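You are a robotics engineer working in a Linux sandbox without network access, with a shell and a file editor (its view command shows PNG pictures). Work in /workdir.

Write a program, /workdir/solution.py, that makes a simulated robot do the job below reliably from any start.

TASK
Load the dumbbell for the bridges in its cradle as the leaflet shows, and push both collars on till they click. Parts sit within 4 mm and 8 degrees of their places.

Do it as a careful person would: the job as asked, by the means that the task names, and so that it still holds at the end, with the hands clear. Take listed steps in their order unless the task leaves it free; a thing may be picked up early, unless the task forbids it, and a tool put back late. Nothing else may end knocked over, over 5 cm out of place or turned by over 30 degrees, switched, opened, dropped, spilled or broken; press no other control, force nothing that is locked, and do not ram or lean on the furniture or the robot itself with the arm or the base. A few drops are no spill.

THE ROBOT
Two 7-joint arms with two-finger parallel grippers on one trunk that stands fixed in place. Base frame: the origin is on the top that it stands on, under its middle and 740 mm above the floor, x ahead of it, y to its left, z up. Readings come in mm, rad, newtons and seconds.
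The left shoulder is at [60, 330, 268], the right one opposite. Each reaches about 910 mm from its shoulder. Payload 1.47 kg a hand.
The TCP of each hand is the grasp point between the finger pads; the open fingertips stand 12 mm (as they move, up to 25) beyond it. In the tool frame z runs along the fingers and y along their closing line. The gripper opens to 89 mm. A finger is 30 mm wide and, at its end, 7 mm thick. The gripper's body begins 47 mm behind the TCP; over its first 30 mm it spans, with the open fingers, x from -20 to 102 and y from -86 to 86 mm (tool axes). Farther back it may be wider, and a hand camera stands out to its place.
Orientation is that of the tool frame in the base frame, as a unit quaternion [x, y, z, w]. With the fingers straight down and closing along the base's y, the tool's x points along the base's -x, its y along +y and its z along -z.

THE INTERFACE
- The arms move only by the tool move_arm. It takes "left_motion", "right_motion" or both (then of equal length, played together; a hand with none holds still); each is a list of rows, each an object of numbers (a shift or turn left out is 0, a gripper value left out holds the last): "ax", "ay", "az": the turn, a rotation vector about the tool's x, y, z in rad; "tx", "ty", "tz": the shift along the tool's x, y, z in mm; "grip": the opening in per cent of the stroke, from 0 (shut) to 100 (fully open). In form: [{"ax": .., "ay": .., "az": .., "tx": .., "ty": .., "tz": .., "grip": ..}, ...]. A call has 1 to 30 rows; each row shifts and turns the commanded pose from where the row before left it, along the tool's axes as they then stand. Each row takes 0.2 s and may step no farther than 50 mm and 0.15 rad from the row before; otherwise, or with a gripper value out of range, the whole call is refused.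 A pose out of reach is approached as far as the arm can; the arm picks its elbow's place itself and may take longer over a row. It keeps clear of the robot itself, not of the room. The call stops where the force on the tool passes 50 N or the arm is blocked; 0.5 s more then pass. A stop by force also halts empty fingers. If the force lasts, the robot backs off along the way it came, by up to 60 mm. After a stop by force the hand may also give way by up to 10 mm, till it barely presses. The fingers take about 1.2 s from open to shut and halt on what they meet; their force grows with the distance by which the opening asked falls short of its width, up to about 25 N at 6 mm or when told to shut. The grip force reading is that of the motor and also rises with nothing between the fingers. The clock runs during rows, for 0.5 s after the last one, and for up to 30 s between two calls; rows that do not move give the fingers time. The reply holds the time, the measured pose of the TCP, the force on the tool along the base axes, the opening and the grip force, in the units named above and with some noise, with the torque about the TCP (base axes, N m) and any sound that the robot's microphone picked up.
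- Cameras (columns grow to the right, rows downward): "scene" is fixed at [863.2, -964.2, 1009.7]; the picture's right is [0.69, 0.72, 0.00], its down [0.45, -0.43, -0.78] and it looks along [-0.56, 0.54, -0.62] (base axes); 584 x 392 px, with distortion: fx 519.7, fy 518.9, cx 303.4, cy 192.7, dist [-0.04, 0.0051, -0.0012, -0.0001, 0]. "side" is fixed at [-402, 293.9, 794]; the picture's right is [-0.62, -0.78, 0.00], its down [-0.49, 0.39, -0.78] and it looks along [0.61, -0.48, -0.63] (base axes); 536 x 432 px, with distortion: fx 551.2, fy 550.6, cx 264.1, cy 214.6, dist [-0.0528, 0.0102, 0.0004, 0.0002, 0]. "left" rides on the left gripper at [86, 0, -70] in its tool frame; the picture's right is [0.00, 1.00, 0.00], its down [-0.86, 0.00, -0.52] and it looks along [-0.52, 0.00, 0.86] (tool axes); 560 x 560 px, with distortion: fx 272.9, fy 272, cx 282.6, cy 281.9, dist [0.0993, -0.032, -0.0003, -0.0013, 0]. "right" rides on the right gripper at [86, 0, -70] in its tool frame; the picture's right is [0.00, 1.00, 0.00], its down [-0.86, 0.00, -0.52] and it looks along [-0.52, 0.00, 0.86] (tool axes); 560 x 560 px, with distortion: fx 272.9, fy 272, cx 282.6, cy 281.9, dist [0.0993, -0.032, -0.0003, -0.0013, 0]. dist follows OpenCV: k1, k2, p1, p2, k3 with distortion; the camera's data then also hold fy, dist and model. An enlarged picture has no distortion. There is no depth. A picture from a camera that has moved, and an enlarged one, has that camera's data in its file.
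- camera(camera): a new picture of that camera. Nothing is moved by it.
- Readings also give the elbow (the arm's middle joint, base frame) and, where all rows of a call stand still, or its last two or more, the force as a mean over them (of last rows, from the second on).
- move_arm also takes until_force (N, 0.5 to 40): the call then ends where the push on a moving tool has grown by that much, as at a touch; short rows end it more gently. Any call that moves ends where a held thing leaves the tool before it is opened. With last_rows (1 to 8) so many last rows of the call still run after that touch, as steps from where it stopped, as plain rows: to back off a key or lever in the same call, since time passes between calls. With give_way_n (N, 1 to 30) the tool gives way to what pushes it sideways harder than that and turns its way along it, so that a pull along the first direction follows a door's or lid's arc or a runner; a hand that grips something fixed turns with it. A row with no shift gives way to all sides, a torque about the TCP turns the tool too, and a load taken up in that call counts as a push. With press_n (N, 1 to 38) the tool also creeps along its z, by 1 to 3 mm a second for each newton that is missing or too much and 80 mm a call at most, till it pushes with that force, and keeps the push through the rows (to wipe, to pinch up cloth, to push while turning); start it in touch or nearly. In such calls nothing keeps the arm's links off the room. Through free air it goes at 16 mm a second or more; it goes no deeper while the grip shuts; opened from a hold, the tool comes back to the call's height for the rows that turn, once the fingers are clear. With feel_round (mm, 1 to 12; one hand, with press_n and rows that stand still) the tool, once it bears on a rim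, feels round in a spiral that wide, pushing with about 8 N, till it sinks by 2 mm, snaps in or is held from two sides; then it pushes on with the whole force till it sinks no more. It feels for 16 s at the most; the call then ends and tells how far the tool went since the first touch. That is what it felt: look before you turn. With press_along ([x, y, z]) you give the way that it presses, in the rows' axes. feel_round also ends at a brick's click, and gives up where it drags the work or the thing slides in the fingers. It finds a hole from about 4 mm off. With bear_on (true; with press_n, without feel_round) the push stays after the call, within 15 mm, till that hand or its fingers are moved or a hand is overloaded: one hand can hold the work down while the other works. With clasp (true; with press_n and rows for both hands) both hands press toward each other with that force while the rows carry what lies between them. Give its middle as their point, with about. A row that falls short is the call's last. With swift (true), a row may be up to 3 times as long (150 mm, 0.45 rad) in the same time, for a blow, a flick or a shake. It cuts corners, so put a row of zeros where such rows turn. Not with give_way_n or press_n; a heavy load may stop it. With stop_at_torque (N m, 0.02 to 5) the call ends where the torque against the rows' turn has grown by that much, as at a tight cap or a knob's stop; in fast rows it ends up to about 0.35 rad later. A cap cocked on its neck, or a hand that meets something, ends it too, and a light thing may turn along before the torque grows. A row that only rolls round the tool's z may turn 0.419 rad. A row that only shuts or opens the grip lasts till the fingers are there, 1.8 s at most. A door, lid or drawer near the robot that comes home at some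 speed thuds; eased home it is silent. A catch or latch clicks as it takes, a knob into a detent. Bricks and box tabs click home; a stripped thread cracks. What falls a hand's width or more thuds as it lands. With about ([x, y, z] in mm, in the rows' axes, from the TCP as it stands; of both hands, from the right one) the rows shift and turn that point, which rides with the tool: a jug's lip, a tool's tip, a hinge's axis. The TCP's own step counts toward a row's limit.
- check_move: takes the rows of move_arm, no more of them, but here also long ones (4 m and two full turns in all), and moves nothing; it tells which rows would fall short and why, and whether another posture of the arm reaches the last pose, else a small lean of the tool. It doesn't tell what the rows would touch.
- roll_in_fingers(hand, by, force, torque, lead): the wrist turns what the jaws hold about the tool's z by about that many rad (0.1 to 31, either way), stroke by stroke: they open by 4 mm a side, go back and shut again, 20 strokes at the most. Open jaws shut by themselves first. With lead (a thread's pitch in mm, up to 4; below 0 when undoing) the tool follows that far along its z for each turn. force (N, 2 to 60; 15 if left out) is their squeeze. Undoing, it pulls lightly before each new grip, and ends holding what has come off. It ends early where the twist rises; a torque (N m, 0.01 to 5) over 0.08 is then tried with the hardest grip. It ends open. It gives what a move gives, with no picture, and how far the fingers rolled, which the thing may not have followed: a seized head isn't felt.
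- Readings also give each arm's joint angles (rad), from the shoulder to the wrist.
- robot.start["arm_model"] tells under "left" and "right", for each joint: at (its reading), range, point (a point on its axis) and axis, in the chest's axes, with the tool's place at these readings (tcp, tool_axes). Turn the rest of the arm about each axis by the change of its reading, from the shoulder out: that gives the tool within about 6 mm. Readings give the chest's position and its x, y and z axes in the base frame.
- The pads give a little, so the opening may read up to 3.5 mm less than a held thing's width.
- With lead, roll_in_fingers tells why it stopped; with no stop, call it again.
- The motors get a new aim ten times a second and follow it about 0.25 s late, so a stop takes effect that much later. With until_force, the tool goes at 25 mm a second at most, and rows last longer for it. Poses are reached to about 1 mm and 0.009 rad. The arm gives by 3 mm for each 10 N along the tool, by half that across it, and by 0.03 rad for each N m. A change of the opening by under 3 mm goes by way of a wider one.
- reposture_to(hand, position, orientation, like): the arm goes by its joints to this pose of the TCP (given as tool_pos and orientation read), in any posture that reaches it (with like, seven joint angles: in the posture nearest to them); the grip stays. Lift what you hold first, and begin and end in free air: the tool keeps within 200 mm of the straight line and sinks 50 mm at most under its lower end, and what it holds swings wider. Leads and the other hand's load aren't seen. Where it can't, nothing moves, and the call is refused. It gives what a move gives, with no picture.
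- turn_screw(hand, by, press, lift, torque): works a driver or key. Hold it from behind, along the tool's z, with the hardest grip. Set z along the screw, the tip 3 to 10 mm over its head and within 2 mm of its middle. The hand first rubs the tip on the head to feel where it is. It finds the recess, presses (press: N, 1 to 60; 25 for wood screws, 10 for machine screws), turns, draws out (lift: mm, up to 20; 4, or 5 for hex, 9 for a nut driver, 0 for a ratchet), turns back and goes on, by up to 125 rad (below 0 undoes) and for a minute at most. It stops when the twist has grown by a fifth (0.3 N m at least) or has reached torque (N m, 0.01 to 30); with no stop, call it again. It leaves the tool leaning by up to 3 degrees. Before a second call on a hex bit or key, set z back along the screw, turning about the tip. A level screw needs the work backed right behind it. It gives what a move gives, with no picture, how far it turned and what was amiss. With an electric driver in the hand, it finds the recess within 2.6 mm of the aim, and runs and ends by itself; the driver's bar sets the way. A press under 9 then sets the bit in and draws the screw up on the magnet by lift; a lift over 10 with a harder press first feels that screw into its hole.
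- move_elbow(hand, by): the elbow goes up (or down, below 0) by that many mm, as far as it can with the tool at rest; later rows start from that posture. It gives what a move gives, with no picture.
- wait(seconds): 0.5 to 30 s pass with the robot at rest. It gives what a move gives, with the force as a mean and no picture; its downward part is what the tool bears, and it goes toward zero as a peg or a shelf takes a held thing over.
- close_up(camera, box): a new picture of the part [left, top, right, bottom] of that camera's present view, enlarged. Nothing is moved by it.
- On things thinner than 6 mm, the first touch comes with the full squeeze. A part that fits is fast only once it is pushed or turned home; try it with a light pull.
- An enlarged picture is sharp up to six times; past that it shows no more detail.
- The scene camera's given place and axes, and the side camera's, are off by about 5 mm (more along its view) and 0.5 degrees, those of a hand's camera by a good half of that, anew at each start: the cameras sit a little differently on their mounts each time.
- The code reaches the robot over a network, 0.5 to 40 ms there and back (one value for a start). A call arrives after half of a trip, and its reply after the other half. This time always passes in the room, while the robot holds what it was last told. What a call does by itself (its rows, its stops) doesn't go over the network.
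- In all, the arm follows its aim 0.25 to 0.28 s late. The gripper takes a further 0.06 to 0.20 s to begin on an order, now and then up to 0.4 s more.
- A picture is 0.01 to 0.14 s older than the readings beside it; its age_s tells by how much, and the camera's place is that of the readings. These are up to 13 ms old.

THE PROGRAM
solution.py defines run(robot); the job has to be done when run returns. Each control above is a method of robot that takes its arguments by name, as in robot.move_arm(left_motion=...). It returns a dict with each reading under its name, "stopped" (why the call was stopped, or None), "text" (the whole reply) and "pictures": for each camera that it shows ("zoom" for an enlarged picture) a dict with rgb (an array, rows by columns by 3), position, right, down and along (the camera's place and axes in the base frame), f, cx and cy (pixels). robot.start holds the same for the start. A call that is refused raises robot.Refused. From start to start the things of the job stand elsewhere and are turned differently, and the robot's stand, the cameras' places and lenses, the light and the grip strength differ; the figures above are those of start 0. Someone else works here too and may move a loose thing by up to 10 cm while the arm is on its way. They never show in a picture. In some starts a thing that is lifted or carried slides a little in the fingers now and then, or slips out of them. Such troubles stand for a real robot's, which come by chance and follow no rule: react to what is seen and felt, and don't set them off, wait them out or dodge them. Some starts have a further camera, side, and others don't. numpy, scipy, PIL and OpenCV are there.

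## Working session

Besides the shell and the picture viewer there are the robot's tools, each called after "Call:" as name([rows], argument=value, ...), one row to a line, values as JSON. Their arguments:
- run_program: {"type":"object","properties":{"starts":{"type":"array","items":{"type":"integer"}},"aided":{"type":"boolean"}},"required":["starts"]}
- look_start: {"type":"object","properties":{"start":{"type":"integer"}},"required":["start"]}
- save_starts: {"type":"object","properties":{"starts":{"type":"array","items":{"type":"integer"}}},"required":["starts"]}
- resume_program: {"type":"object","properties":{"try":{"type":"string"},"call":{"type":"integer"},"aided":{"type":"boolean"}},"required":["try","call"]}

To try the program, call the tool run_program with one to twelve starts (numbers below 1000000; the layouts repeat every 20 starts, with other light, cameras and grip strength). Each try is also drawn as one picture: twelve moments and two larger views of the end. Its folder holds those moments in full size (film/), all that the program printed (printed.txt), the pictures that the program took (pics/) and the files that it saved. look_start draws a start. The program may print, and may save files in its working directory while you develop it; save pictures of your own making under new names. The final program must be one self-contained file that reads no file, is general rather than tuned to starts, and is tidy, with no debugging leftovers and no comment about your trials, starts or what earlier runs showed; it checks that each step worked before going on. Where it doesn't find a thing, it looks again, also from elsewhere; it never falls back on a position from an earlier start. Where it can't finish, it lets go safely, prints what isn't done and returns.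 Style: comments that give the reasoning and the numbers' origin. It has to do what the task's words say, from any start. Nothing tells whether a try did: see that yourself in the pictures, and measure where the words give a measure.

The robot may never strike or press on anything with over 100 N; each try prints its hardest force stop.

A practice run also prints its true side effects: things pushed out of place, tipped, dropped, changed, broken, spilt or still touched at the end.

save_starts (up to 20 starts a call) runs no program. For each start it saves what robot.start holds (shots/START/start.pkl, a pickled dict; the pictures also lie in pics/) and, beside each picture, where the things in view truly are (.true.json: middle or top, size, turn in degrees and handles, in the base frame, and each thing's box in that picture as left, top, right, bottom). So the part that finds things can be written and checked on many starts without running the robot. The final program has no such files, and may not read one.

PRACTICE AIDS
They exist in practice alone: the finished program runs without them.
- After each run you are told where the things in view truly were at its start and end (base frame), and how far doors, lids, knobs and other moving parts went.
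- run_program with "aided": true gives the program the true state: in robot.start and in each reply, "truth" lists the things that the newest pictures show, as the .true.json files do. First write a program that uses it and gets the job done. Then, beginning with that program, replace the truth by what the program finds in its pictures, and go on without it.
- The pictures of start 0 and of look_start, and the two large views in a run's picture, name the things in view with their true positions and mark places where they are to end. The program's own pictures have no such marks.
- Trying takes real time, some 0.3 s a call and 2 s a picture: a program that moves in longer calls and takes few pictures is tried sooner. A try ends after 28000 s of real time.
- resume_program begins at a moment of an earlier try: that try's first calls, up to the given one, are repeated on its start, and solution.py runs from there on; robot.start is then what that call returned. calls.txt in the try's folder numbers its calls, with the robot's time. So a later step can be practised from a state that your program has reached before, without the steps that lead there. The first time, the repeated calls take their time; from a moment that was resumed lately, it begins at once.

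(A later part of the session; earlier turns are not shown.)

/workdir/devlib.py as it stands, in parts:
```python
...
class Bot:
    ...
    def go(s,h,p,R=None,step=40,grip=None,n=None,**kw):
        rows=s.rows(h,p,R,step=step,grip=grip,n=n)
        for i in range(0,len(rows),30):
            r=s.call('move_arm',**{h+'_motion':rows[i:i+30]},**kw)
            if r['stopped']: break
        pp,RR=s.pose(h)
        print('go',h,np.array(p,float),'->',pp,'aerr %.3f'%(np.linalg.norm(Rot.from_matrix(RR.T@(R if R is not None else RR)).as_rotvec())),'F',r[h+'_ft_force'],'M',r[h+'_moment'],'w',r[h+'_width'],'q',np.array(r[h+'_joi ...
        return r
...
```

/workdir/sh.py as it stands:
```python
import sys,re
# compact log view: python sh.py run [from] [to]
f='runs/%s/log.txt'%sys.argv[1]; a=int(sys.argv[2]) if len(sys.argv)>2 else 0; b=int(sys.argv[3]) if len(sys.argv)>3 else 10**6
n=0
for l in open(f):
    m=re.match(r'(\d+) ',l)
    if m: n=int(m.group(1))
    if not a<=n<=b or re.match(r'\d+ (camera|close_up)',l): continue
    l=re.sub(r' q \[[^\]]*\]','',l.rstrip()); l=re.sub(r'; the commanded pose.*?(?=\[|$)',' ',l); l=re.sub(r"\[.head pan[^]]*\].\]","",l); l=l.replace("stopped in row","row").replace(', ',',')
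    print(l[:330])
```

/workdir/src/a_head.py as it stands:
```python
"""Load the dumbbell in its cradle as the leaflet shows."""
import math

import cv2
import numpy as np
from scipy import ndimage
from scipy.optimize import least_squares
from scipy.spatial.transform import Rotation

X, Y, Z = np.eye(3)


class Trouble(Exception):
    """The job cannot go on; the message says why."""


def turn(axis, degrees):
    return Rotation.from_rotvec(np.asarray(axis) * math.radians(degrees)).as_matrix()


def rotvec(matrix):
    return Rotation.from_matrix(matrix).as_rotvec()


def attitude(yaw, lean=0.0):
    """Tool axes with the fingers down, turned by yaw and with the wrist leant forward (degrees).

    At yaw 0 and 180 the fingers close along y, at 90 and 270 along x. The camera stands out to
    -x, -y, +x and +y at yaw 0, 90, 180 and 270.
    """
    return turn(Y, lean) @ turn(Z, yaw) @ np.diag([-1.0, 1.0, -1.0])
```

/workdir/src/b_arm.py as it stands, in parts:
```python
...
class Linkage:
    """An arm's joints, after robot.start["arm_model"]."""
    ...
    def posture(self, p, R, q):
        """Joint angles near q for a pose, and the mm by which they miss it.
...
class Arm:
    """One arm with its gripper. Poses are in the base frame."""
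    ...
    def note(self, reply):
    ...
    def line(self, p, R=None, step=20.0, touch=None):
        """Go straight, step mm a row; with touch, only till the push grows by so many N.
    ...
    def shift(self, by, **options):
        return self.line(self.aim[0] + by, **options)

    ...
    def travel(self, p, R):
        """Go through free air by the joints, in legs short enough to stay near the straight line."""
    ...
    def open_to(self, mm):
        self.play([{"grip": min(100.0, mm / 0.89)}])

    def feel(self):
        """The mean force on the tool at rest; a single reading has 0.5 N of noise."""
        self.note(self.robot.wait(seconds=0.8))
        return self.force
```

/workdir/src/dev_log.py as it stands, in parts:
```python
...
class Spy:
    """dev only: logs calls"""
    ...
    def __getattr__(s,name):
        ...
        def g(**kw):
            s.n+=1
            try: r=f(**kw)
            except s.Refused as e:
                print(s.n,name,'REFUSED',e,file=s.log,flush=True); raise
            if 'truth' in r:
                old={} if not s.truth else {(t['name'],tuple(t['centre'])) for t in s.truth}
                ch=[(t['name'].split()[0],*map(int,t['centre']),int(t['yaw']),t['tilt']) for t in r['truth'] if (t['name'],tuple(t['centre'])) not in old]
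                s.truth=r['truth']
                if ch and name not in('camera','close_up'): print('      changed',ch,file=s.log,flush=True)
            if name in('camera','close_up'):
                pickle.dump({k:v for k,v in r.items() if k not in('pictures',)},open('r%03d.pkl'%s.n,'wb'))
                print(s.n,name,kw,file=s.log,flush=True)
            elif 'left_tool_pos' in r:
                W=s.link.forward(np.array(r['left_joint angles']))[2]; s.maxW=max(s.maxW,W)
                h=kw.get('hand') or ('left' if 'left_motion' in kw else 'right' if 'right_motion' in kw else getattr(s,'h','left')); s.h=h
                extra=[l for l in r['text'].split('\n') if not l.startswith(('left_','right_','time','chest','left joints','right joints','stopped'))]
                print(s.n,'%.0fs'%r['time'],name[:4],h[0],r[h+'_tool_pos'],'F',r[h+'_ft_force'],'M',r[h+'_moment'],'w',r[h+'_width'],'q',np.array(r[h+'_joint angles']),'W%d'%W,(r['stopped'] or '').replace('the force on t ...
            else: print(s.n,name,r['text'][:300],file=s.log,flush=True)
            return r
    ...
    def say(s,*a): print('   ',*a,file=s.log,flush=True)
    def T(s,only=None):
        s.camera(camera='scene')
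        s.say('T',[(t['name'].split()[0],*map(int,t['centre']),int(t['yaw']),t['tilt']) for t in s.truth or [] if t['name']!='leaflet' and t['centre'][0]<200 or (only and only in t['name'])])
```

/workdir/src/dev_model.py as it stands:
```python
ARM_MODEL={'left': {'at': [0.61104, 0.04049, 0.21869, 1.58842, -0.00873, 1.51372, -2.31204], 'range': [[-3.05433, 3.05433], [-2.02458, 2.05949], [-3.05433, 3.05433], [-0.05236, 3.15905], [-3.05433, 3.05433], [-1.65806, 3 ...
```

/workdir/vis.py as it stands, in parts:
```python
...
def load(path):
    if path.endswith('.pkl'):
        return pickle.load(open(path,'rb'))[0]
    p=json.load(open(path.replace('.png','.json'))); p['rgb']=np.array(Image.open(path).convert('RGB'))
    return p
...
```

View /workdir/runs/010_start2/film.png

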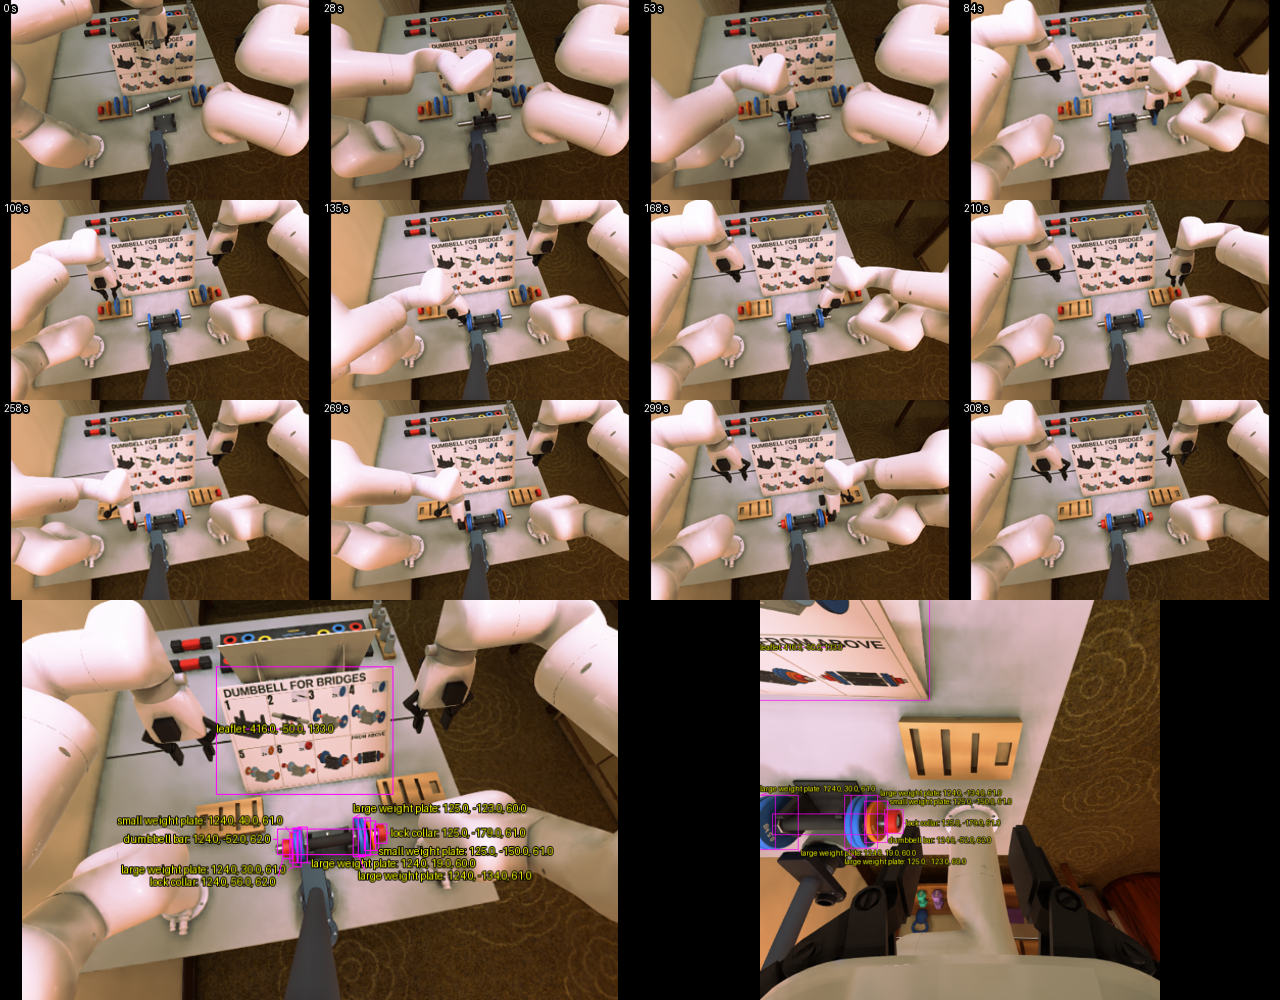

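```bash
cd /workdir; cat > t5.py <<'E'
import re,sys,glob,numpy as np
for f in sorted(glob.glob('runs/010*/log.txt')):
    print(f); T=None
    for l in open(f):
        if l.startswith('    T '): T=eval(l[6:])
        if 'bar at' in l: print('  ',l.strip())
        if 'expect' in l:
            e=np.array([float(v) for v in re.findall(r'-?\d+\.?\d*',l)])
            if T:
                t=min(T,key=lambda t:np.linalg.norm(np.array(t[1:4])-e)); print('   ',t[0],np.round(np.array(t[1:4])-e,1),t[4:],end='')
    print()
E
python t5.py; python - <<'E'
import pickle
for i in range(20):
    s=pickle.load(open('/workdir/shots/%d/start.pkl'%i,'rb')); print(i,[k for k in s if 'head' in k], s['pictures']['scene']['position'], list(s['pictures']))
E
```

```text
runs/010_start2/log.txt
   bar at [241.0, -37.0, 20.0] -168.0
    dumbbell [ 0.5  1.1 -0.3] (-180, 90)    large [-0.6  0.1 -0.5] (-171, 90)    large [-0.2  0.6 -0.1] (172, 90)    large [-1.1 -0.4  0.3] (-171, 89)    large [-0.7  0.3 -0.4] (174, 90)    small [ 0.3  0.4 -0.6] (177, 90)    small [ 0.1 -0.3 -0.2] (-2, 90)    lock [-0.2 -0.  -0.1] (1, 90)    lock [ 0.3  0.2 -0.4] (180, 90)
runs/010_start4/log.txt

runs/010_start5/log.txt
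   bar at [221.0, -78.0, 20.0] -173.0
    dumbbell [ 0.1 -0.3 -0. ] (179, 90)    large [-0.5 -0.  -0.1] (177, 90)    large [ 0.7  0.1 -0.6] (-180, 90)    large [ 0.1  0.2 -0.2] (-179, 90)    large [0.9 0.4 0.1] (178, 90)    small [ 0.4  0.1 -0.2] (-173, 90)    small [ 0.  -0.5 -0.6] (-8, 90)
runs/010_start6/log.txt
   bar at [252.0, -77.0, 20.0] -180.0
    dumbbell [ 0.  -0.3  0.7] (179, 90)    large [-0.2 -0.   0.1] (172, 90)    large [ 0.1 -0.2 -0.3] (177, 90)    large [-0.8 -0.2  0.1] (-177, 90)    large [-0.9  0.1  0.2] (-173, 90)    small [-0.7 -0.4 -0.1] (-178, 90)
runs/010_start7/log.txt
   bar at [229.0, -65.0, 20.0] -178.0
    dumbbell [-0.1  0.1  0.3] (179, 90)    large [-0.4 -0.2  0. ] (-178, 90)    large [ 0.   0.4 -0.1] (178, 90)    large [-0.6  0.   0.2] (-172, 90)    large [-0.7  0.2  0.2] (173, 90)    small [-0.4 -0.8 -0.3] (179, 90)    large [-1.4 58.4 -0.4] (-178, 90)
runs/010_start8/log.txt
   bar at [268.0, -14.0, 20.0] -176.0
    dumbbell [ 0.1 -0.  -0. ] (179, 90)    large [-0.2 -0.1 -0.7] (180, 90)    large [ 0.  -0.3 -0.3] (179, 90)    large [-0.4 -0.4 -0.1] (-178, 90)    large [ 0.   0.  -0.5] (179, 90)    small [ 0.2 -0.2 -0.2] (178, 90)    small [ 0.5 -0.2  0.4] (-5, 90)    lock [-0.1  0.5  0.5] (1, 90)    lock [0.5 0.4 0.3] (179, 90)
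0 [] [ 863.2 -964.2 1009.7] ['scene', 'right', 'left', 'side']
1 [] [ 855.5 -364.9  724.3] ['scene', 'right', 'left', 'side']
2 ['head pan, tilt'] [-97.8 -10.4 783.6] ['scene', 'right', 'left', 'side']
3 [] [ 816.8 -212.1  850. ] ['scene', 'right', 'left', 'side']
4 [] [751.6 432.8 728.2] ['scene', 'right', 'left', 'side']
5 [] [-225.8  288.   954. ] ['scene', 'right', 'left', 'side']
6 ['head pan, tilt'] [-97.8  -4.  782.9] ['scene', 'right', 'left', 'side']
7 [] [788.1 356.2 652.4] ['scene', 'right', 'left', 'side']
8 ['head pan, tilt'] [-97.5  -3.7 783.2] ['scene', 'right', 'left', 'side']
9 ['head pan, tilt'] [-99.8 -14.9 782.7] ['scene', 'right', 'left', 'side']
10 ['head pan, tilt'] [-97.8   1.7 782.8] ['scene', 'right', 'left', 'side']
11 [] [ 666.3 -353.7  902.9] ['scene', 'right', 'left', 'side']
12 ['head pan, tilt'] [-97.1  -7.4 783.8] ['scene', 'right', 'left', 'side']
13 [] [ 999.8 -675.5  832.1] ['scene', 'right', 'left', 'side']
14 [] [ 643.4 -380.1  949.5] ['scene', 'right', 'left', 'side']
15 [] [819.4 238.2 682.6] ['scene', 'right', 'left', 'side']
16 [] [ 971.5  221.5 1122.2] ['scene', 'right', 'left', 'side']
17 [] [ 824.4 -658.4  716. ] ['scene', 'right', 'left', 'side']
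18 ['head pan, tilt'] [-98.5 -13.  783.3] ['scene', 'right', 'left', 'side']
19 [] [1036.   437.7  950.7] ['scene', 'right', 'left', 'side']
```

```bash
cd /workdir; python - <<'E'
s=open('src/dev_log.py').read()
s=s.replace("('left_','right_','time','chest','left joints','right joints','stopped')","('left_','right_','time','chest','left joints','right joints','stopped','head pan')")
open('src/dev_log.py','w').write(s)
E
cat > src/t_reach.py <<'E'

def run(robot):
    robot=Spy(robot); L,arm=Arm(robot,'left'),Arm(robot,'right')
    y0=-150; A=np.array([125.,y0,62]); s=-1
    L.shift([0,0,60]); L.travel([240,-60,330],attitude(180,0)); L.feel()
    r=robot.close_up(camera='left',box=[0,0,560,560]); robot.say([k for k in r],{k:v for k,v in r['pictures']['zoom'].items() if k!='rgb'},r['pictures']['zoom']['rgb'].shape)
    arm.travel([250,-560,330],attitude(180,10))
    def rep(a,name,p,R): robot.say('RESULT',name,'miss',a.p-p,'aerr %.3f'%np.linalg.norm(rotvec(a.R.T@R)),a.q,(a.stopped or '')[:100],[l[:200] for l in a.text.split('\n') if not l.startswith(('left_','right_','time','chest','left joints','right joints','stopped'))])
    for lean,w,y in ((25,32,-112),(25,32,-130),(40,32,-130),(40,44,-142)):
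        R=attitude(90,lean); p=A+[0,y,0]-R@[0,0,14]
        L.travel([200,y0-80,180],R); L.open_to(w); L.line(p+[25,0,40]); L.line(p,step=8,touch=8); rep(L,'left straddle %d %d %d'%(lean,w,y),p,R); L.line(p+[50,30,80])
    L.travel([300,y0+260,260],attitude(180,10))
    # front grip
    P=np.array([247,-336,53.]); R=attitude(180,35); g=np.array([-8,0,42.])
    arm.travel(P-R@g+[0,0,90],R); arm.open_to(30); arm.line(P-R@g,step=6,touch=8); arm.open_to(0); robot.T('plate'); g=arm.R.T@(P-arm.p); g[1]=0
    arm.shift([0,0,30],step=8); arm.feel(); robot.say('expect',arm.p+arm.R@g)
    arm.line([P[0],y0-148,83]-R@g); arm.line([200,y0-141,62]-R@g); arm.feel(); robot.say('expect',arm.p+arm.R@g)
    for y in(-141,-136):
        arm.line([165,y0+y,62]-R@g); p=[122,y0+y,62]-R@g; arm.line(p,step=3,touch=3); arm.feel(); rep(arm,'plate y%d'%y,p,R); robot.say('expect',arm.p+arm.R@g); arm.line([165,y0+y,62]-R@g)
    for yaw in(-8,-14):
        R2=turn(Z,yaw)@R; y=-141
        arm.line([165,y0+y,62]-R2@g,R2); p=[122,y0+y,62]-R2@g; arm.line(p,step=3,touch=3); arm.feel(); rep(arm,'plate yaw%d'%yaw,p,R2); robot.say('expect',arm.p+arm.R@g); arm.line([165,y0+y,62]-R2@g)
E
cat src/a_head.py src/b_arm.py src/dev_model.py src/dev_log.py src/t_reach.py > solution.py
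```

```text
(no output)
```

Call:
run_program(starts=[3], aided=true)

```text
start 3: the program crashed; ended at 14 s after 9 calls; force stops 0; side effects: none; picture: runs/011_start3/film.png
truly, at the start (base frame, mm): dumbbell bar middle [248.0, -156.0, 20.0], turned -164.0 degrees; large weight plate middle [248.0, 36.0, 53.0], turned 180.0 degrees; large weight plate middle [248.0, 82.0, 53.0], turned 180.0 degrees; small weight plate middle [247.0, 128.0, 43.0], turned 180.0 degrees; large weight plate middle [247.0, -336.0, 53.0], turned 180.0 degrees; large weight plate middle [247.0, -382.0, 53.0], turned 180.0 degrees; small weight plate middle [243.0, -428.0, 43.0], turned 0.0 degrees; lock collar middle [243.0, 174.0, 37.0], turned 180.0 degrees; lock collar middle [243.0, -474.0, 37.0], turned 0.0 degrees; leaflet middle [416.0, -150.0, 133.0], turned -90.0 degrees; leaflet middle [671.0, -150.0, 133.0], turned 90.0 degrees
truly, at the end (base frame, mm): dumbbell bar middle [248.0, -156.0, 20.0], turned -164.0 degrees; large weight plate middle [248.0, 36.0, 53.0], turned 180.0 degrees; large weight plate middle [248.0, 82.0, 53.0], turned 180.0 degrees; small weight plate middle [247.0, 128.0, 43.0], turned 180.0 degrees; large weight plate middle [247.0, -336.0, 53.0], turned 180.0 degrees; large weight plate middle [247.0, -382.0, 53.0], turned 180.0 degrees; small weight plate middle [243.0, -428.0, 43.0], turned 0.0 degrees; lock collar middle [243.0, 174.0, 37.0], turned 180.0 degrees; lock collar middle [243.0, -474.0, 37.0], turned 0.0 degrees; leaflet middle [416.0, -150.0, 133.0], turned -90.0 degrees
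Traceback (most recent call last):
  File "solution.py", line 218, in run
    L.travel([200,y0-80,180],R); L.open_to(w); L.line(p+[25,0,40]); L.line(p,step=8,touch=8); rep(L,'left straddle %d %d %d'%(lean,w,y),p,R); L.line(p+[50,30,80])
    ~~~~~~~~^^^^^^^^^^^^^^^^^^^
  File "solution.py", line 156, in travel
    self.note(self.robot.reposture_to(hand=self.name, position=at.tolist(),
              ~~~~~~~~~~~~~~~~~~~~~~~^^^^^^^^^^^^^^^^^^^^^^^^^^^^^^^^^^^^^^
  File "solution.py", line 185, in g
    try: r=f(**kw)
           ~^^^^^^
Refused: it found no way there; nothing moved
```

```bash
cd /workdir; python sh.py $(ls runs | tail -1) | grep -v "repo " | cut -c1-400
```

```text
1 1s move l [385.3,-68.4,398.3] F [0.5,-1.1,-0.2] M [0.01,0.0,-0.01] w 88.8 W307
4 8s wait l [240.1,-60.7,330.1] F [0.6,-0.8,0.1] M [0.01,-0.06,-0.01] w 88.8 W359
    ['stopped','text','1.06 times; it has an f,cx and cy of its own','truth','pictures'] {'position': array([326.3,-60.6,400.6]),'right': array([-0.,-1.,-0.]),'down': array([-0.86,-0.  , 0.52]),'along': array([-0.52, 0.  ,-0.86]),'f': 289.6,'cx': 281.4,'cy': 281.5,'age_s': 0.021} (560,560,3)
9 reposture_to REFUSED it found no way there; nothing moved
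```

```bash
cd /workdir; cat runs/011_start3/log.txt | cut -c1-220; ls runs/011_start3/pics; cat > t6.py <<'E'
exec(open('src/a_head.py').read()+open('src/b_arm.py').read()+open('src/dev_model.py').read())
np.set_printoptions(precision=2, suppress=True, linewidth=200)
L=Linkage(ARM_MODEL['left'],[0,0,268])
for p in([200,-230,180],[131,-262,75]):
  for lean in(25,40):
    q,e=L.posture(np.array(p),attitude(90,lean),L.at);print(p,lean,q,e)
E
python t6.py
```

```text
1 1s move l [385.3, -68.4, 398.3] F [0.5, -1.1, -0.2] M [0.01, 0.0, -0.01] w 88.8 q [ 0.79  0.17  0.11  1.34 -0.02  1.63 -2.24] W307  
2 4s repo l [312.2, -64.1, 364.0] F [0.5, -0.3, 0.4] M [0.04, 0.01, -0.03] w 88.8 q [ 0.87 -0.03  0.14  1.68  0.    1.49 -0.57] W338  
3 7s repo l [240.0, -60.6, 330.1] F [0.1, 0.2, -0.2] M [0.0, 0.03, -0.03] w 88.8 q [ 0.96 -0.17  0.16  1.93  0.02  1.38  1.12] W360  
4 8s wait l [240.1, -60.7, 330.1] F [0.6, -0.8, 0.1] M [0.01, -0.06, -0.01] w 88.8 q [ 0.96 -0.17  0.16  1.93  0.02  1.38  1.12] W359  
5 close_up {'camera': 'left', 'box': [0, 0, 560, 560]}
    ['stopped', 'text', '1.06 times; it has an f, cx and cy of its own', 'truth', 'pictures'] {'position': array([326.3, -60.6, 400.6]), 'right': array([-0., -1., -0.]), 'down': array([-0.86, -0.  ,  0.52]), 'along': arr
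6 10s repo r [158.7, -645.0, 346.5] F [-0.3, 0.0, 0.3] M [0.02, -0.03, -0.01] w 89.0 q [-1.2  -0.45 -0.02  2.12 -0.07  1.53  0.35] W359  
7 12s repo r [250.0, -560.3, 330.0] F [-0.1, -0.1, -0.2] M [0.01, -0.01, -0.01] w 89.0 q [-0.8  -0.51  0.02  2.21 -0.11  1.57 -0.78] W360  
8 14s repo l [220.4, -145.6, 255.1] F [0.2, 0.0, -0.2] M [0.02, 0.0, 0.02] w 88.8 q [1.1  0.16 0.06 1.77 0.22 1.31 0.28] W276  
9 reposture_to REFUSED it found no way there; nothing moved
000_left.json
000_left.png
000_right.json
000_right.png
000_scene.json
000_scene.png
000_side.json
000_side.png
006_zoom.json
006_zoom.png
[200, -230, 180] 25 [ 1.12  0.53  0.07  1.48  0.38  1.33 -0.52] 0.0004705205153902725
[200, -230, 180] 40 [ 1.01  0.66  0.11  1.34  0.55  1.5  -0.6 ] 0.0006327489889580231
[131, -262, 75] 25 [ 1.23  0.69  0.11  1.55  0.41  1.06 -0.48] 0.0005935756038845807
[131, -262, 75] 40 [ 1.11  0.8   0.16  1.43  0.58  1.24 -0.62] 0.0007765080047637801
```

View /workdir/runs/011_start3/film.png

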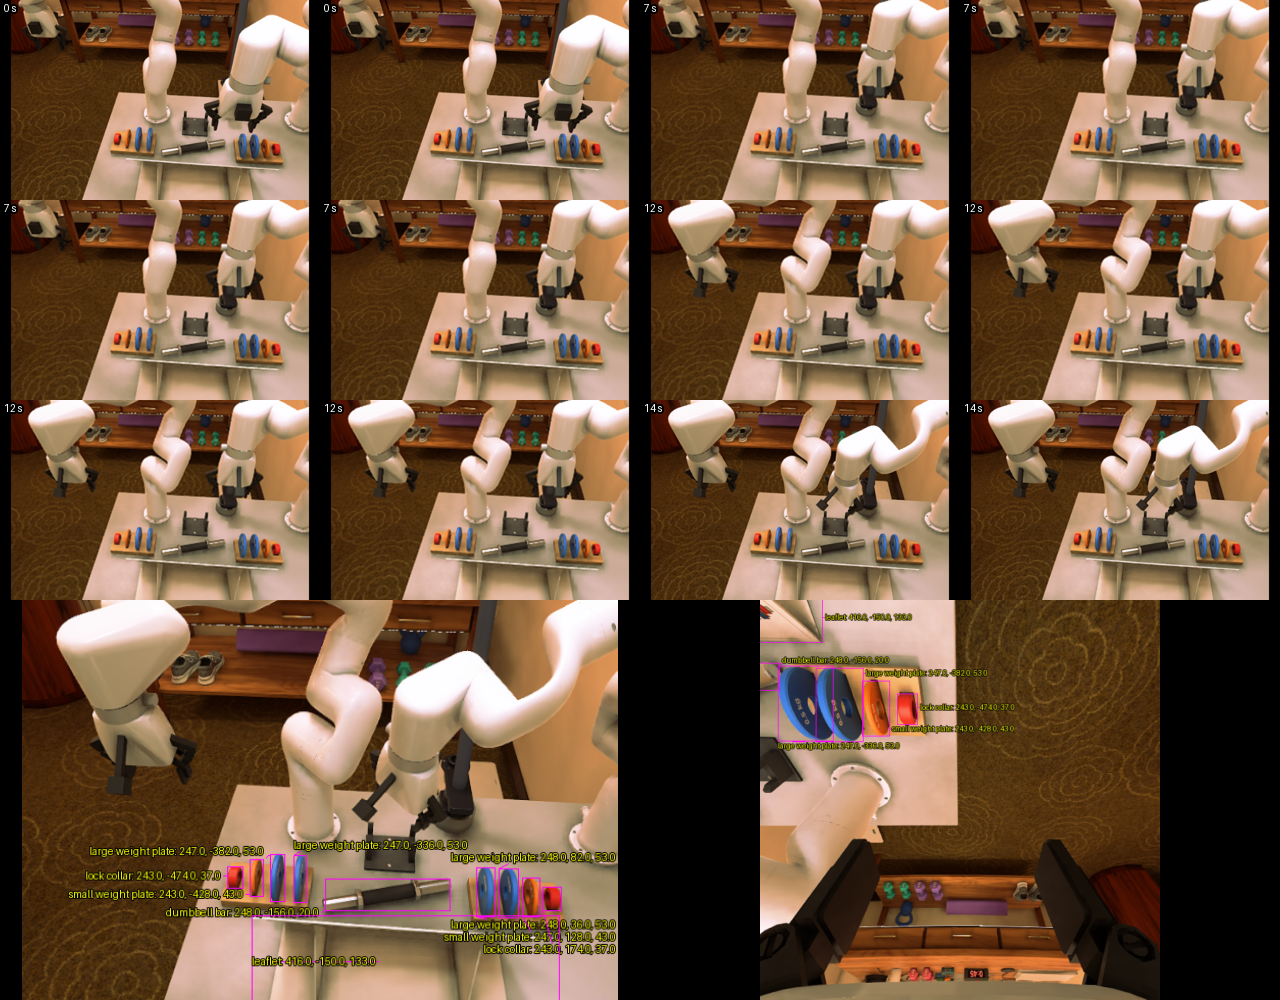

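```bash
cd /workdir; python - <<'E'
s=open('src/t_reach.py').read()
s=s.replace("arm.travel([250,-560,330],attitude(180,10))","arm.travel([420,-520,380],attitude(180,10)); L.open_to(32); L.travel([220,y0,220],attitude(90,25))")
s=s.replace("L.travel([200,y0-80,180],R); L.open_to(w); L.line(p+[25,0,40])","L.line([200,y0-60,150],R); L.open_to(w); L.line(p+[25,0,40])")
open('src/t_reach.py','w').write(s)
E
cat src/a_head.py src/b_arm.py src/dev_model.py src/dev_log.py src/t_reach.py > solution.py
```

```text
(no output)
```

Call:
run_program(starts=[3], aided=true)

```text
start 3: the program ran to its end; ended at 93 s after 61 calls; force stops 0; side effects: none; picture: runs/012_start3/film.png
truly, at the start (base frame, mm): dumbbell bar middle [248.0, -156.0, 20.0], turned -164.0 degrees; large weight plate middle [248.0, 36.0, 53.0], turned 180.0 degrees; large weight plate middle [248.0, 82.0, 53.0], turned 180.0 degrees; small weight plate middle [247.0, 128.0, 43.0], turned 180.0 degrees; large weight plate middle [247.0, -336.0, 53.0], turned 180.0 degrees; large weight plate middle [247.0, -382.0, 53.0], turned 180.0 degrees; small weight plate middle [243.0, -428.0, 43.0], turned 0.0 degrees; lock collar middle [243.0, 174.0, 37.0], turned 180.0 degrees; lock collar middle [243.0, -474.0, 37.0], turned 0.0 degrees; leaflet middle [416.0, -150.0, 133.0], turned -90.0 degrees; leaflet middle [671.0, -150.0, 133.0], turned 90.0 degrees
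truly, at the end (base frame, mm): dumbbell bar middle [248.0, -156.0, 20.0], turned -164.0 degrees; large weight plate middle [248.0, 36.0, 53.0], turned 180.0 degrees; large weight plate middle [248.0, 82.0, 53.0], turned 180.0 degrees; small weight plate middle [247.0, 128.0, 43.0], turned 180.0 degrees; large weight plate middle [247.0, -336.0, 53.0], turned 180.0 degrees; large weight plate middle [247.0, -382.0, 53.0], turned 180.0 degrees; small weight plate middle [243.0, -428.0, 43.0], turned 0.0 degrees; lock collar middle [243.0, 174.0, 37.0], turned 180.0 degrees; lock collar middle [243.0, -474.0, 37.0], turned 0.0 degrees; leaflet middle [427.0, -151.0, 133.0], turned -87.0 degrees
```

```bash
cd /workdir; python sh.py $(ls runs | tail -1) | grep -v "repo " | cut -c1-400
```

```text
1 1s move l [385.3,-68.4,398.3] F [0.5,-1.1,-0.2] M [0.01,0.0,-0.01] w 88.8 W307
4 8s wait l [240.2,-60.0,329.9] F [0.6,-0.8,0.1] M [0.01,-0.06,-0.01] w 88.8 W361
    ['stopped','text','1.06 times; it has an f,cx and cy of its own','truth','pictures'] {'position': array([326.2,-59.5,400.4]),'right': array([ 0.,-1., 0.]),'down': array([-0.86,-0.  , 0.52]),'along': array([-0.52,-0.  ,-0.86]),'f': 289.6,'cx': 281.4,'cy': 281.5,'age_s': 0.031} (560,560,3)
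9 14s move l [240.3,-60.0,329.8] F [0.8,0.2,1.3] M [0.02,0.02,-0.04] w 31.3 W361
11 19s move l [198.9,-211.7,150.5] F [0.7,-0.9,1.1] M [0.01,0.0,-0.04] w 31.3 W196
12 20s move l [198.9,-210.8,150.1] F [0.3,0.1,-0.1] M [-0.02,0.01,0.02] w 31.3 W197
13 21s move l [156.2,-262.8,115.8] F [-0.4,0.2,0.1] M [0.0,0.01,0.0] w 31.3 W150
14 22s move l [148.3,-261.5,102.0] F [-0.2,-0.6,0.1] M [0.01,-0.02,-0.01] w 31.3 W148  ["left hand out of reach,approached as far as the arm can: row 3 (row 3: the arm would meet the robot's body; short by 8.0 mm and 0.0 rad)"]
    RESULT left straddle 25 32 -112 miss [17.38  0.5  27.31] aerr 0.003 [ 1.16  0.66  0.16  1.51  0.36  1.13 -0.46]  ["left hand out of reach,approached as far as the arm can: row 3 (row 3: the arm would meet the robot's body; short by 8.0 mm and 0.0 rad)"]
15 24s move l [199.1,-230.1,181.4] F [-0.3,0.3,0.2] M [0.06,0.01,-0.03] w 31.3 W188
16 25s move l [217.3,-207.8,175.6] F [0.1,-0.1,-1.1] M [0.01,0.01,0.0] w 31.3 W203
17 25s move l [217.4,-208.0,175.6] F [0.6,0.4,-0.5] M [-0.02,0.01,0.0] w 31.3 W203
18 27s move l [172.9,-278.6,142.5] F [0.0,-0.4,0.0] M [-0.02,-0.01,-0.01] w 31.3 W144
19 29s move l [151.3,-279.6,107.7] F [0.5,0.2,0.0] M [0.01,0.02,-0.02] w 31.3 W136  ["left hand out of reach,approached as far as the arm can: row 6 (row 6: the arm would meet the robot's body; short by 7.0 mm and 0.0 rad)"]
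    RESULT left straddle 25 32 -130 miss [20.38  0.4  33.01] aerr 0.003 [ 1.17  0.72  0.15  1.4   0.34  1.18 -0.43]  ["left hand out of reach,approached as far as the arm can: row 6 (row 6: the arm would meet the robot's body; short by 7.0 mm and 0.0 rad)"]
20 31s move l [199.4,-248.8,187.6] F [-0.4,-1.0,0.6] M [0.03,-0.01,0.02] w 31.3 W175
21 32s move l [218.6,-208.9,182.8] F [-0.2,-0.1,-0.7] M [0.01,0.0,0.0] w 31.3 W195
22 33s move l [218.8,-208.5,182.6] F [-0.3,-0.1,-0.1] M [0.0,-0.02,-0.01] w 31.3 W195
23 34s move l [179.5,-279.3,145.8] F [-0.6,0.2,0.0] M [0.03,0.01,0.02] w 31.3 W139
24 37s move l [154.7,-280.8,105.0] F [0.0,0.0,0.0] M [0.01,0.0,-0.03] w 31.3 W132
    RESULT left straddle 40 32 -130 miss [20.7  -0.8  32.28] aerr 0.004 [ 1.07  0.85  0.2   1.24  0.51  1.35 -0.54]  []
25 38s move l [203.6,-248.7,185.4] F [-0.2,0.4,-0.1] M [-0.03,0.0,-0.03] w 31.3 W168
26 39s move l [221.9,-208.9,182.5] F [0.3,-0.1,-0.3] M [0.01,-0.04,0.0] w 31.3 W195
27 40s move l [222.0,-208.8,182.6] F [0.1,-0.4,-1.0] M [0.01,-0.03,0.01] w 43.8 W195
28 42s move l [180.4,-290.9,148.3] F [0.6,0.6,1.3] M [-0.02,-0.01,-0.02] w 43.8 W131
29 44s move l [164.1,-291.3,122.4] F [0.2,0.7,-1.1] M [0.05,0.02,-0.02] w 43.8 W127  ["left hand out of reach,approached as far as the arm can: row 5 (row 5: the arm would meet the robot's body; short by 7.0 mm and 0.0 rad)"]
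    RESULT left straddle 40 44 -142 miss [30.1   0.7  49.68] aerr 0.004 [ 1.07  0.89  0.19  1.13  0.5   1.42 -0.51]  ["left hand out of reach,approached as far as the arm can: row 5 (row 5: the arm would meet the robot's body; short by 7.0 mm and 0.0 rad)"]
30 46s move l [213.7,-260.8,200.7] F [0.4,0.5,-0.6] M [-0.03,0.03,0.06] w 43.8 W157
37 56s move r [277.5,-336.3,172.6] F [0.0,-0.5,0.7] M [0.02,-0.01,-0.03] w 29.9 W344
      changed [('leaflet',427,-151,133,-87,0),('leaflet',671,-150,133,90,0)]
38 58s move r [277.6,-336.8,130.5] F [0.2,-1.2,0.6] M [0.01,0.01,0.02] w 29.9 W344 row 9 (right hand): UNTIL 
39 60s move r [277.5,-336.8,130.4] F [-0.4,-1.1,-0.6] M [0.04,-0.04,-0.01] w 0.0 W344
    T [('large',248,36,53,180,90),('large',248,82,53,180,90),('small',247,128,43,180,90),('large',247,-336,53,180,90),('large',247,-382,53,180,90),('small',243,-428,43,0,90)]
41 61s move r [275.4,-336.7,159.5] F [-0.4,1.3,0.8] M [-0.01,0.01,0.02] w 0.0 W344
42 62s wait r [275.6,-336.7,159.4] F [-0.7,0.0,-0.2] M [0.01,0.0,-0.03] w 0.0 W344
    expect [ 244.9  -336.69   82.08]
      changed [('leaflet',671,-150,133,90,0)]
43 63s move r [275.6,-297.6,160.9] F [0.4,0.1,0.5] M [-0.04,-0.03,0.03] w 0.0 W344
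44 64s move r [229.6,-290.8,138.7] F [0.0,-0.4,-0.6] M [0.0,-0.01,-0.02] w 0.0 W344
45 66s wait r [229.8,-290.9,138.7] F [-0.1,0.2,0.0] M [-0.04,-0.01,-0.03] w 0.0 W344
    expect [ 199.25 -290.89   61.32]
46 66s move r [195.3,-291.4,138.4] F [0.0,-0.8,0.2] M [0.01,-0.02,-0.02] w 0.0 W344
47 70s move r [152.2,-291.0,138.7] F [0.5,1.2,0.8] M [-0.02,-0.02,0.01] w 0.0 W344
48 71s wait r [152.4,-291.1,138.8] F [-0.2,0.4,0.2] M [-0.01,0.02,0.02] w 0.0 W344
    RESULT plate y-141 miss [-0.07 -0.1  -0.61] aerr 0.004 [ 0.09 -0.69  0.08  2.9   0.13  1.54  0.09]  []
    expect [ 121.7  -291.09   61.48]
49 72s move r [196.1,-292.5,138.6] F [1.2,0.3,0.2] M [-0.03,0.01,0.0] w 0.0 W344
50 73s move r [196.6,-287.1,138.6] F [-0.5,0.0,-0.1] M [-0.02,-0.01,-0.01] w 0.0 W344
51 77s move r [154.8,-285.5,139.2] F [-0.4,-0.6,0.1] M [-0.03,-0.03,-0.02] w 0.0 W344
52 78s wait r [154.9,-285.5,139.2] F [-0.9,0.5,-0.2] M [0.04,0.0,0.0] w 0.0 W344
    RESULT plate y-136 miss [ 2.43  0.5  -0.21] aerr 0.004 [ 0.1  -0.67  0.09  2.89  0.14  1.53  0.1 ]  []
    expect [ 124.2  -285.49   61.88]
53 79s move r [198.8,-285.9,140.8] F [-0.3,0.4,-0.6] M [-0.03,0.02,0.03] w 0.0 W344
54 80s move r [195.7,-295.0,139.7] F [-0.7,-0.1,1.2] M [0.01,0.04,0.0] w 0.0 W344
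55 84s move r [155.1,-293.9,140.2] F [0.2,-0.7,0.1] M [-0.02,-0.01,-0.01] w 0.0 W344
56 85s wait r [155.3,-293.9,140.2] F [-1.4,0.7,-0.2] M [0.02,-0.03,-0.02] w 0.0 W344
    RESULT plate yaw-8 miss [3.13 1.34 0.79] aerr 0.003 [ 0.03 -0.69  0.04  2.9   0.14  1.54  0.14]  []
    expect [ 124.94 -289.81   62.85]
57 86s move r [197.5,-296.9,140.2] F [-0.3,-0.1,0.1] M [0.02,-0.01,0.02] w 0.0 W344
58 87s move r [197.7,-299.4,140.1] F [0.1,-0.4,-0.1] M [-0.04,-0.01,-0.01] w 0.0 W344
59 90s move r [152.6,-299.4,139.2] F [-1.1,-0.8,0.2] M [-0.01,-0.03,0.0] w 0.0 W344
60 92s wait r [152.6,-299.4,139.2] F [0.2,0.1,0.6] M [-0.02,0.0,-0.05] w 0.0 W344
    RESULT plate yaw-14 miss [ 1.03 -1.03 -0.21] aerr 0.004 [-0.02 -0.72  0.01  2.92  0.13  1.54  0.18]  []
    expect [ 122.77 -292.09   61.88]
61 93s move r [195.9,-298.0,139.1] F [0.3,0.9,-0.3] M [-0.01,0.02,-0.01] w 0.0 W344
```

```bash
cd /workdir; cat > src/t_look.py <<'E'

def run(robot):
    robot=Spy(robot); L,Rr=Arm(robot,'left'),Arm(robot,'right')
    T=robot.start['truth']
    parts=[t for t in T if 'plate' in t['name'] or 'collar' in t['name']]
    y0=round(np.mean([t['centre'][1] for t in parts])/50)*50; robot.say('y0',y0)
    store={'T':T,'y0':y0}
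    def zoom(arm,name,c=None,r=0):
        arm.note(robot.wait(seconds=0.5))
        box=[0,0,560,560]
        if c is not None:
            v=arm.R.T@(np.array(c)-arm.p)-[86,0,-70]; v=np.array([[0,1,0],[-.857,0,-.515],[-.515,0,.857]])@v; u=282+273*v[:2]/v[2]; h=max(47,int(273*r/v[2])); u=np.clip(u,h,560-h).astype(int)
            box=[int(u[0]-h),int(u[1]-h),int(u[0]+h),int(u[1]+h)]
        store[name]=(robot.close_up(camera=arm.name,box=box)['pictures']['zoom'],arm.p,arm.R); pickle.dump(store,open('views.pkl','wb'))
    def find(kind,s,k=0):
        c=sorted([np.array(t['centre']) for t in parts if kind in t['name'] and (t['centre'][1]-y0)*s>0],key=lambda c:abs(c[1]-y0)); return c[k]
    for a in(L,Rr): a.line([*a.p[:2],max(a.p[2],380)])
    Rr.travel([300,-480,330],attitude(180,10))
    L.travel([240,-60,330],attitude(180,0)); zoom(L,'survey'); C=np.array([125,y0,30])
    for a,s in((L,1),(Rr,-1)):
        a.open_to(60)
        for yaw,p,lean in((90,[190,-20,190],12),(180,[170,0,170],5),(270,[190,20,190],12)):
            a.travel(np.array(p)+[0,y0,0],attitude(yaw,lean)); zoom(a,'%s_cradle%d'%(a.name,yaw),C,95)
        if s>0:
            bar=[t for t in T if 'bar' in t['name']][0]; B=np.array(bar['centre']); by=(bar['yaw']+90)%180-90
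            a.travel(B+[0,0,130],turn(Z,by)@attitude(90,0)); zoom(a,'bar',B,140)
        a.travel([300,y0+s*250,260],attitude(180,10)); zoom(a,a.name+'_side')
        a.open_to(30)
        for kind,k,r in(('large',0,70),('small',0,60)):
            P=find(kind,s,k); a.travel(P+[4,0,115],attitude(180,15)); zoom(a,a.name+'_'+kind,P,r)
        P=find('collar',s); a.open_to(56); a.travel(P+[8,s*4,100],attitude(180+90*s,6)); zoom(a,a.name+'_collar',P,42)
        a.travel([300,y0+s*250,260],attitude(180,10))
E
cat src/a_head.py src/b_arm.py src/dev_model.py src/dev_log.py src/t_look.py > solution.py
```

```text
(no output)
```

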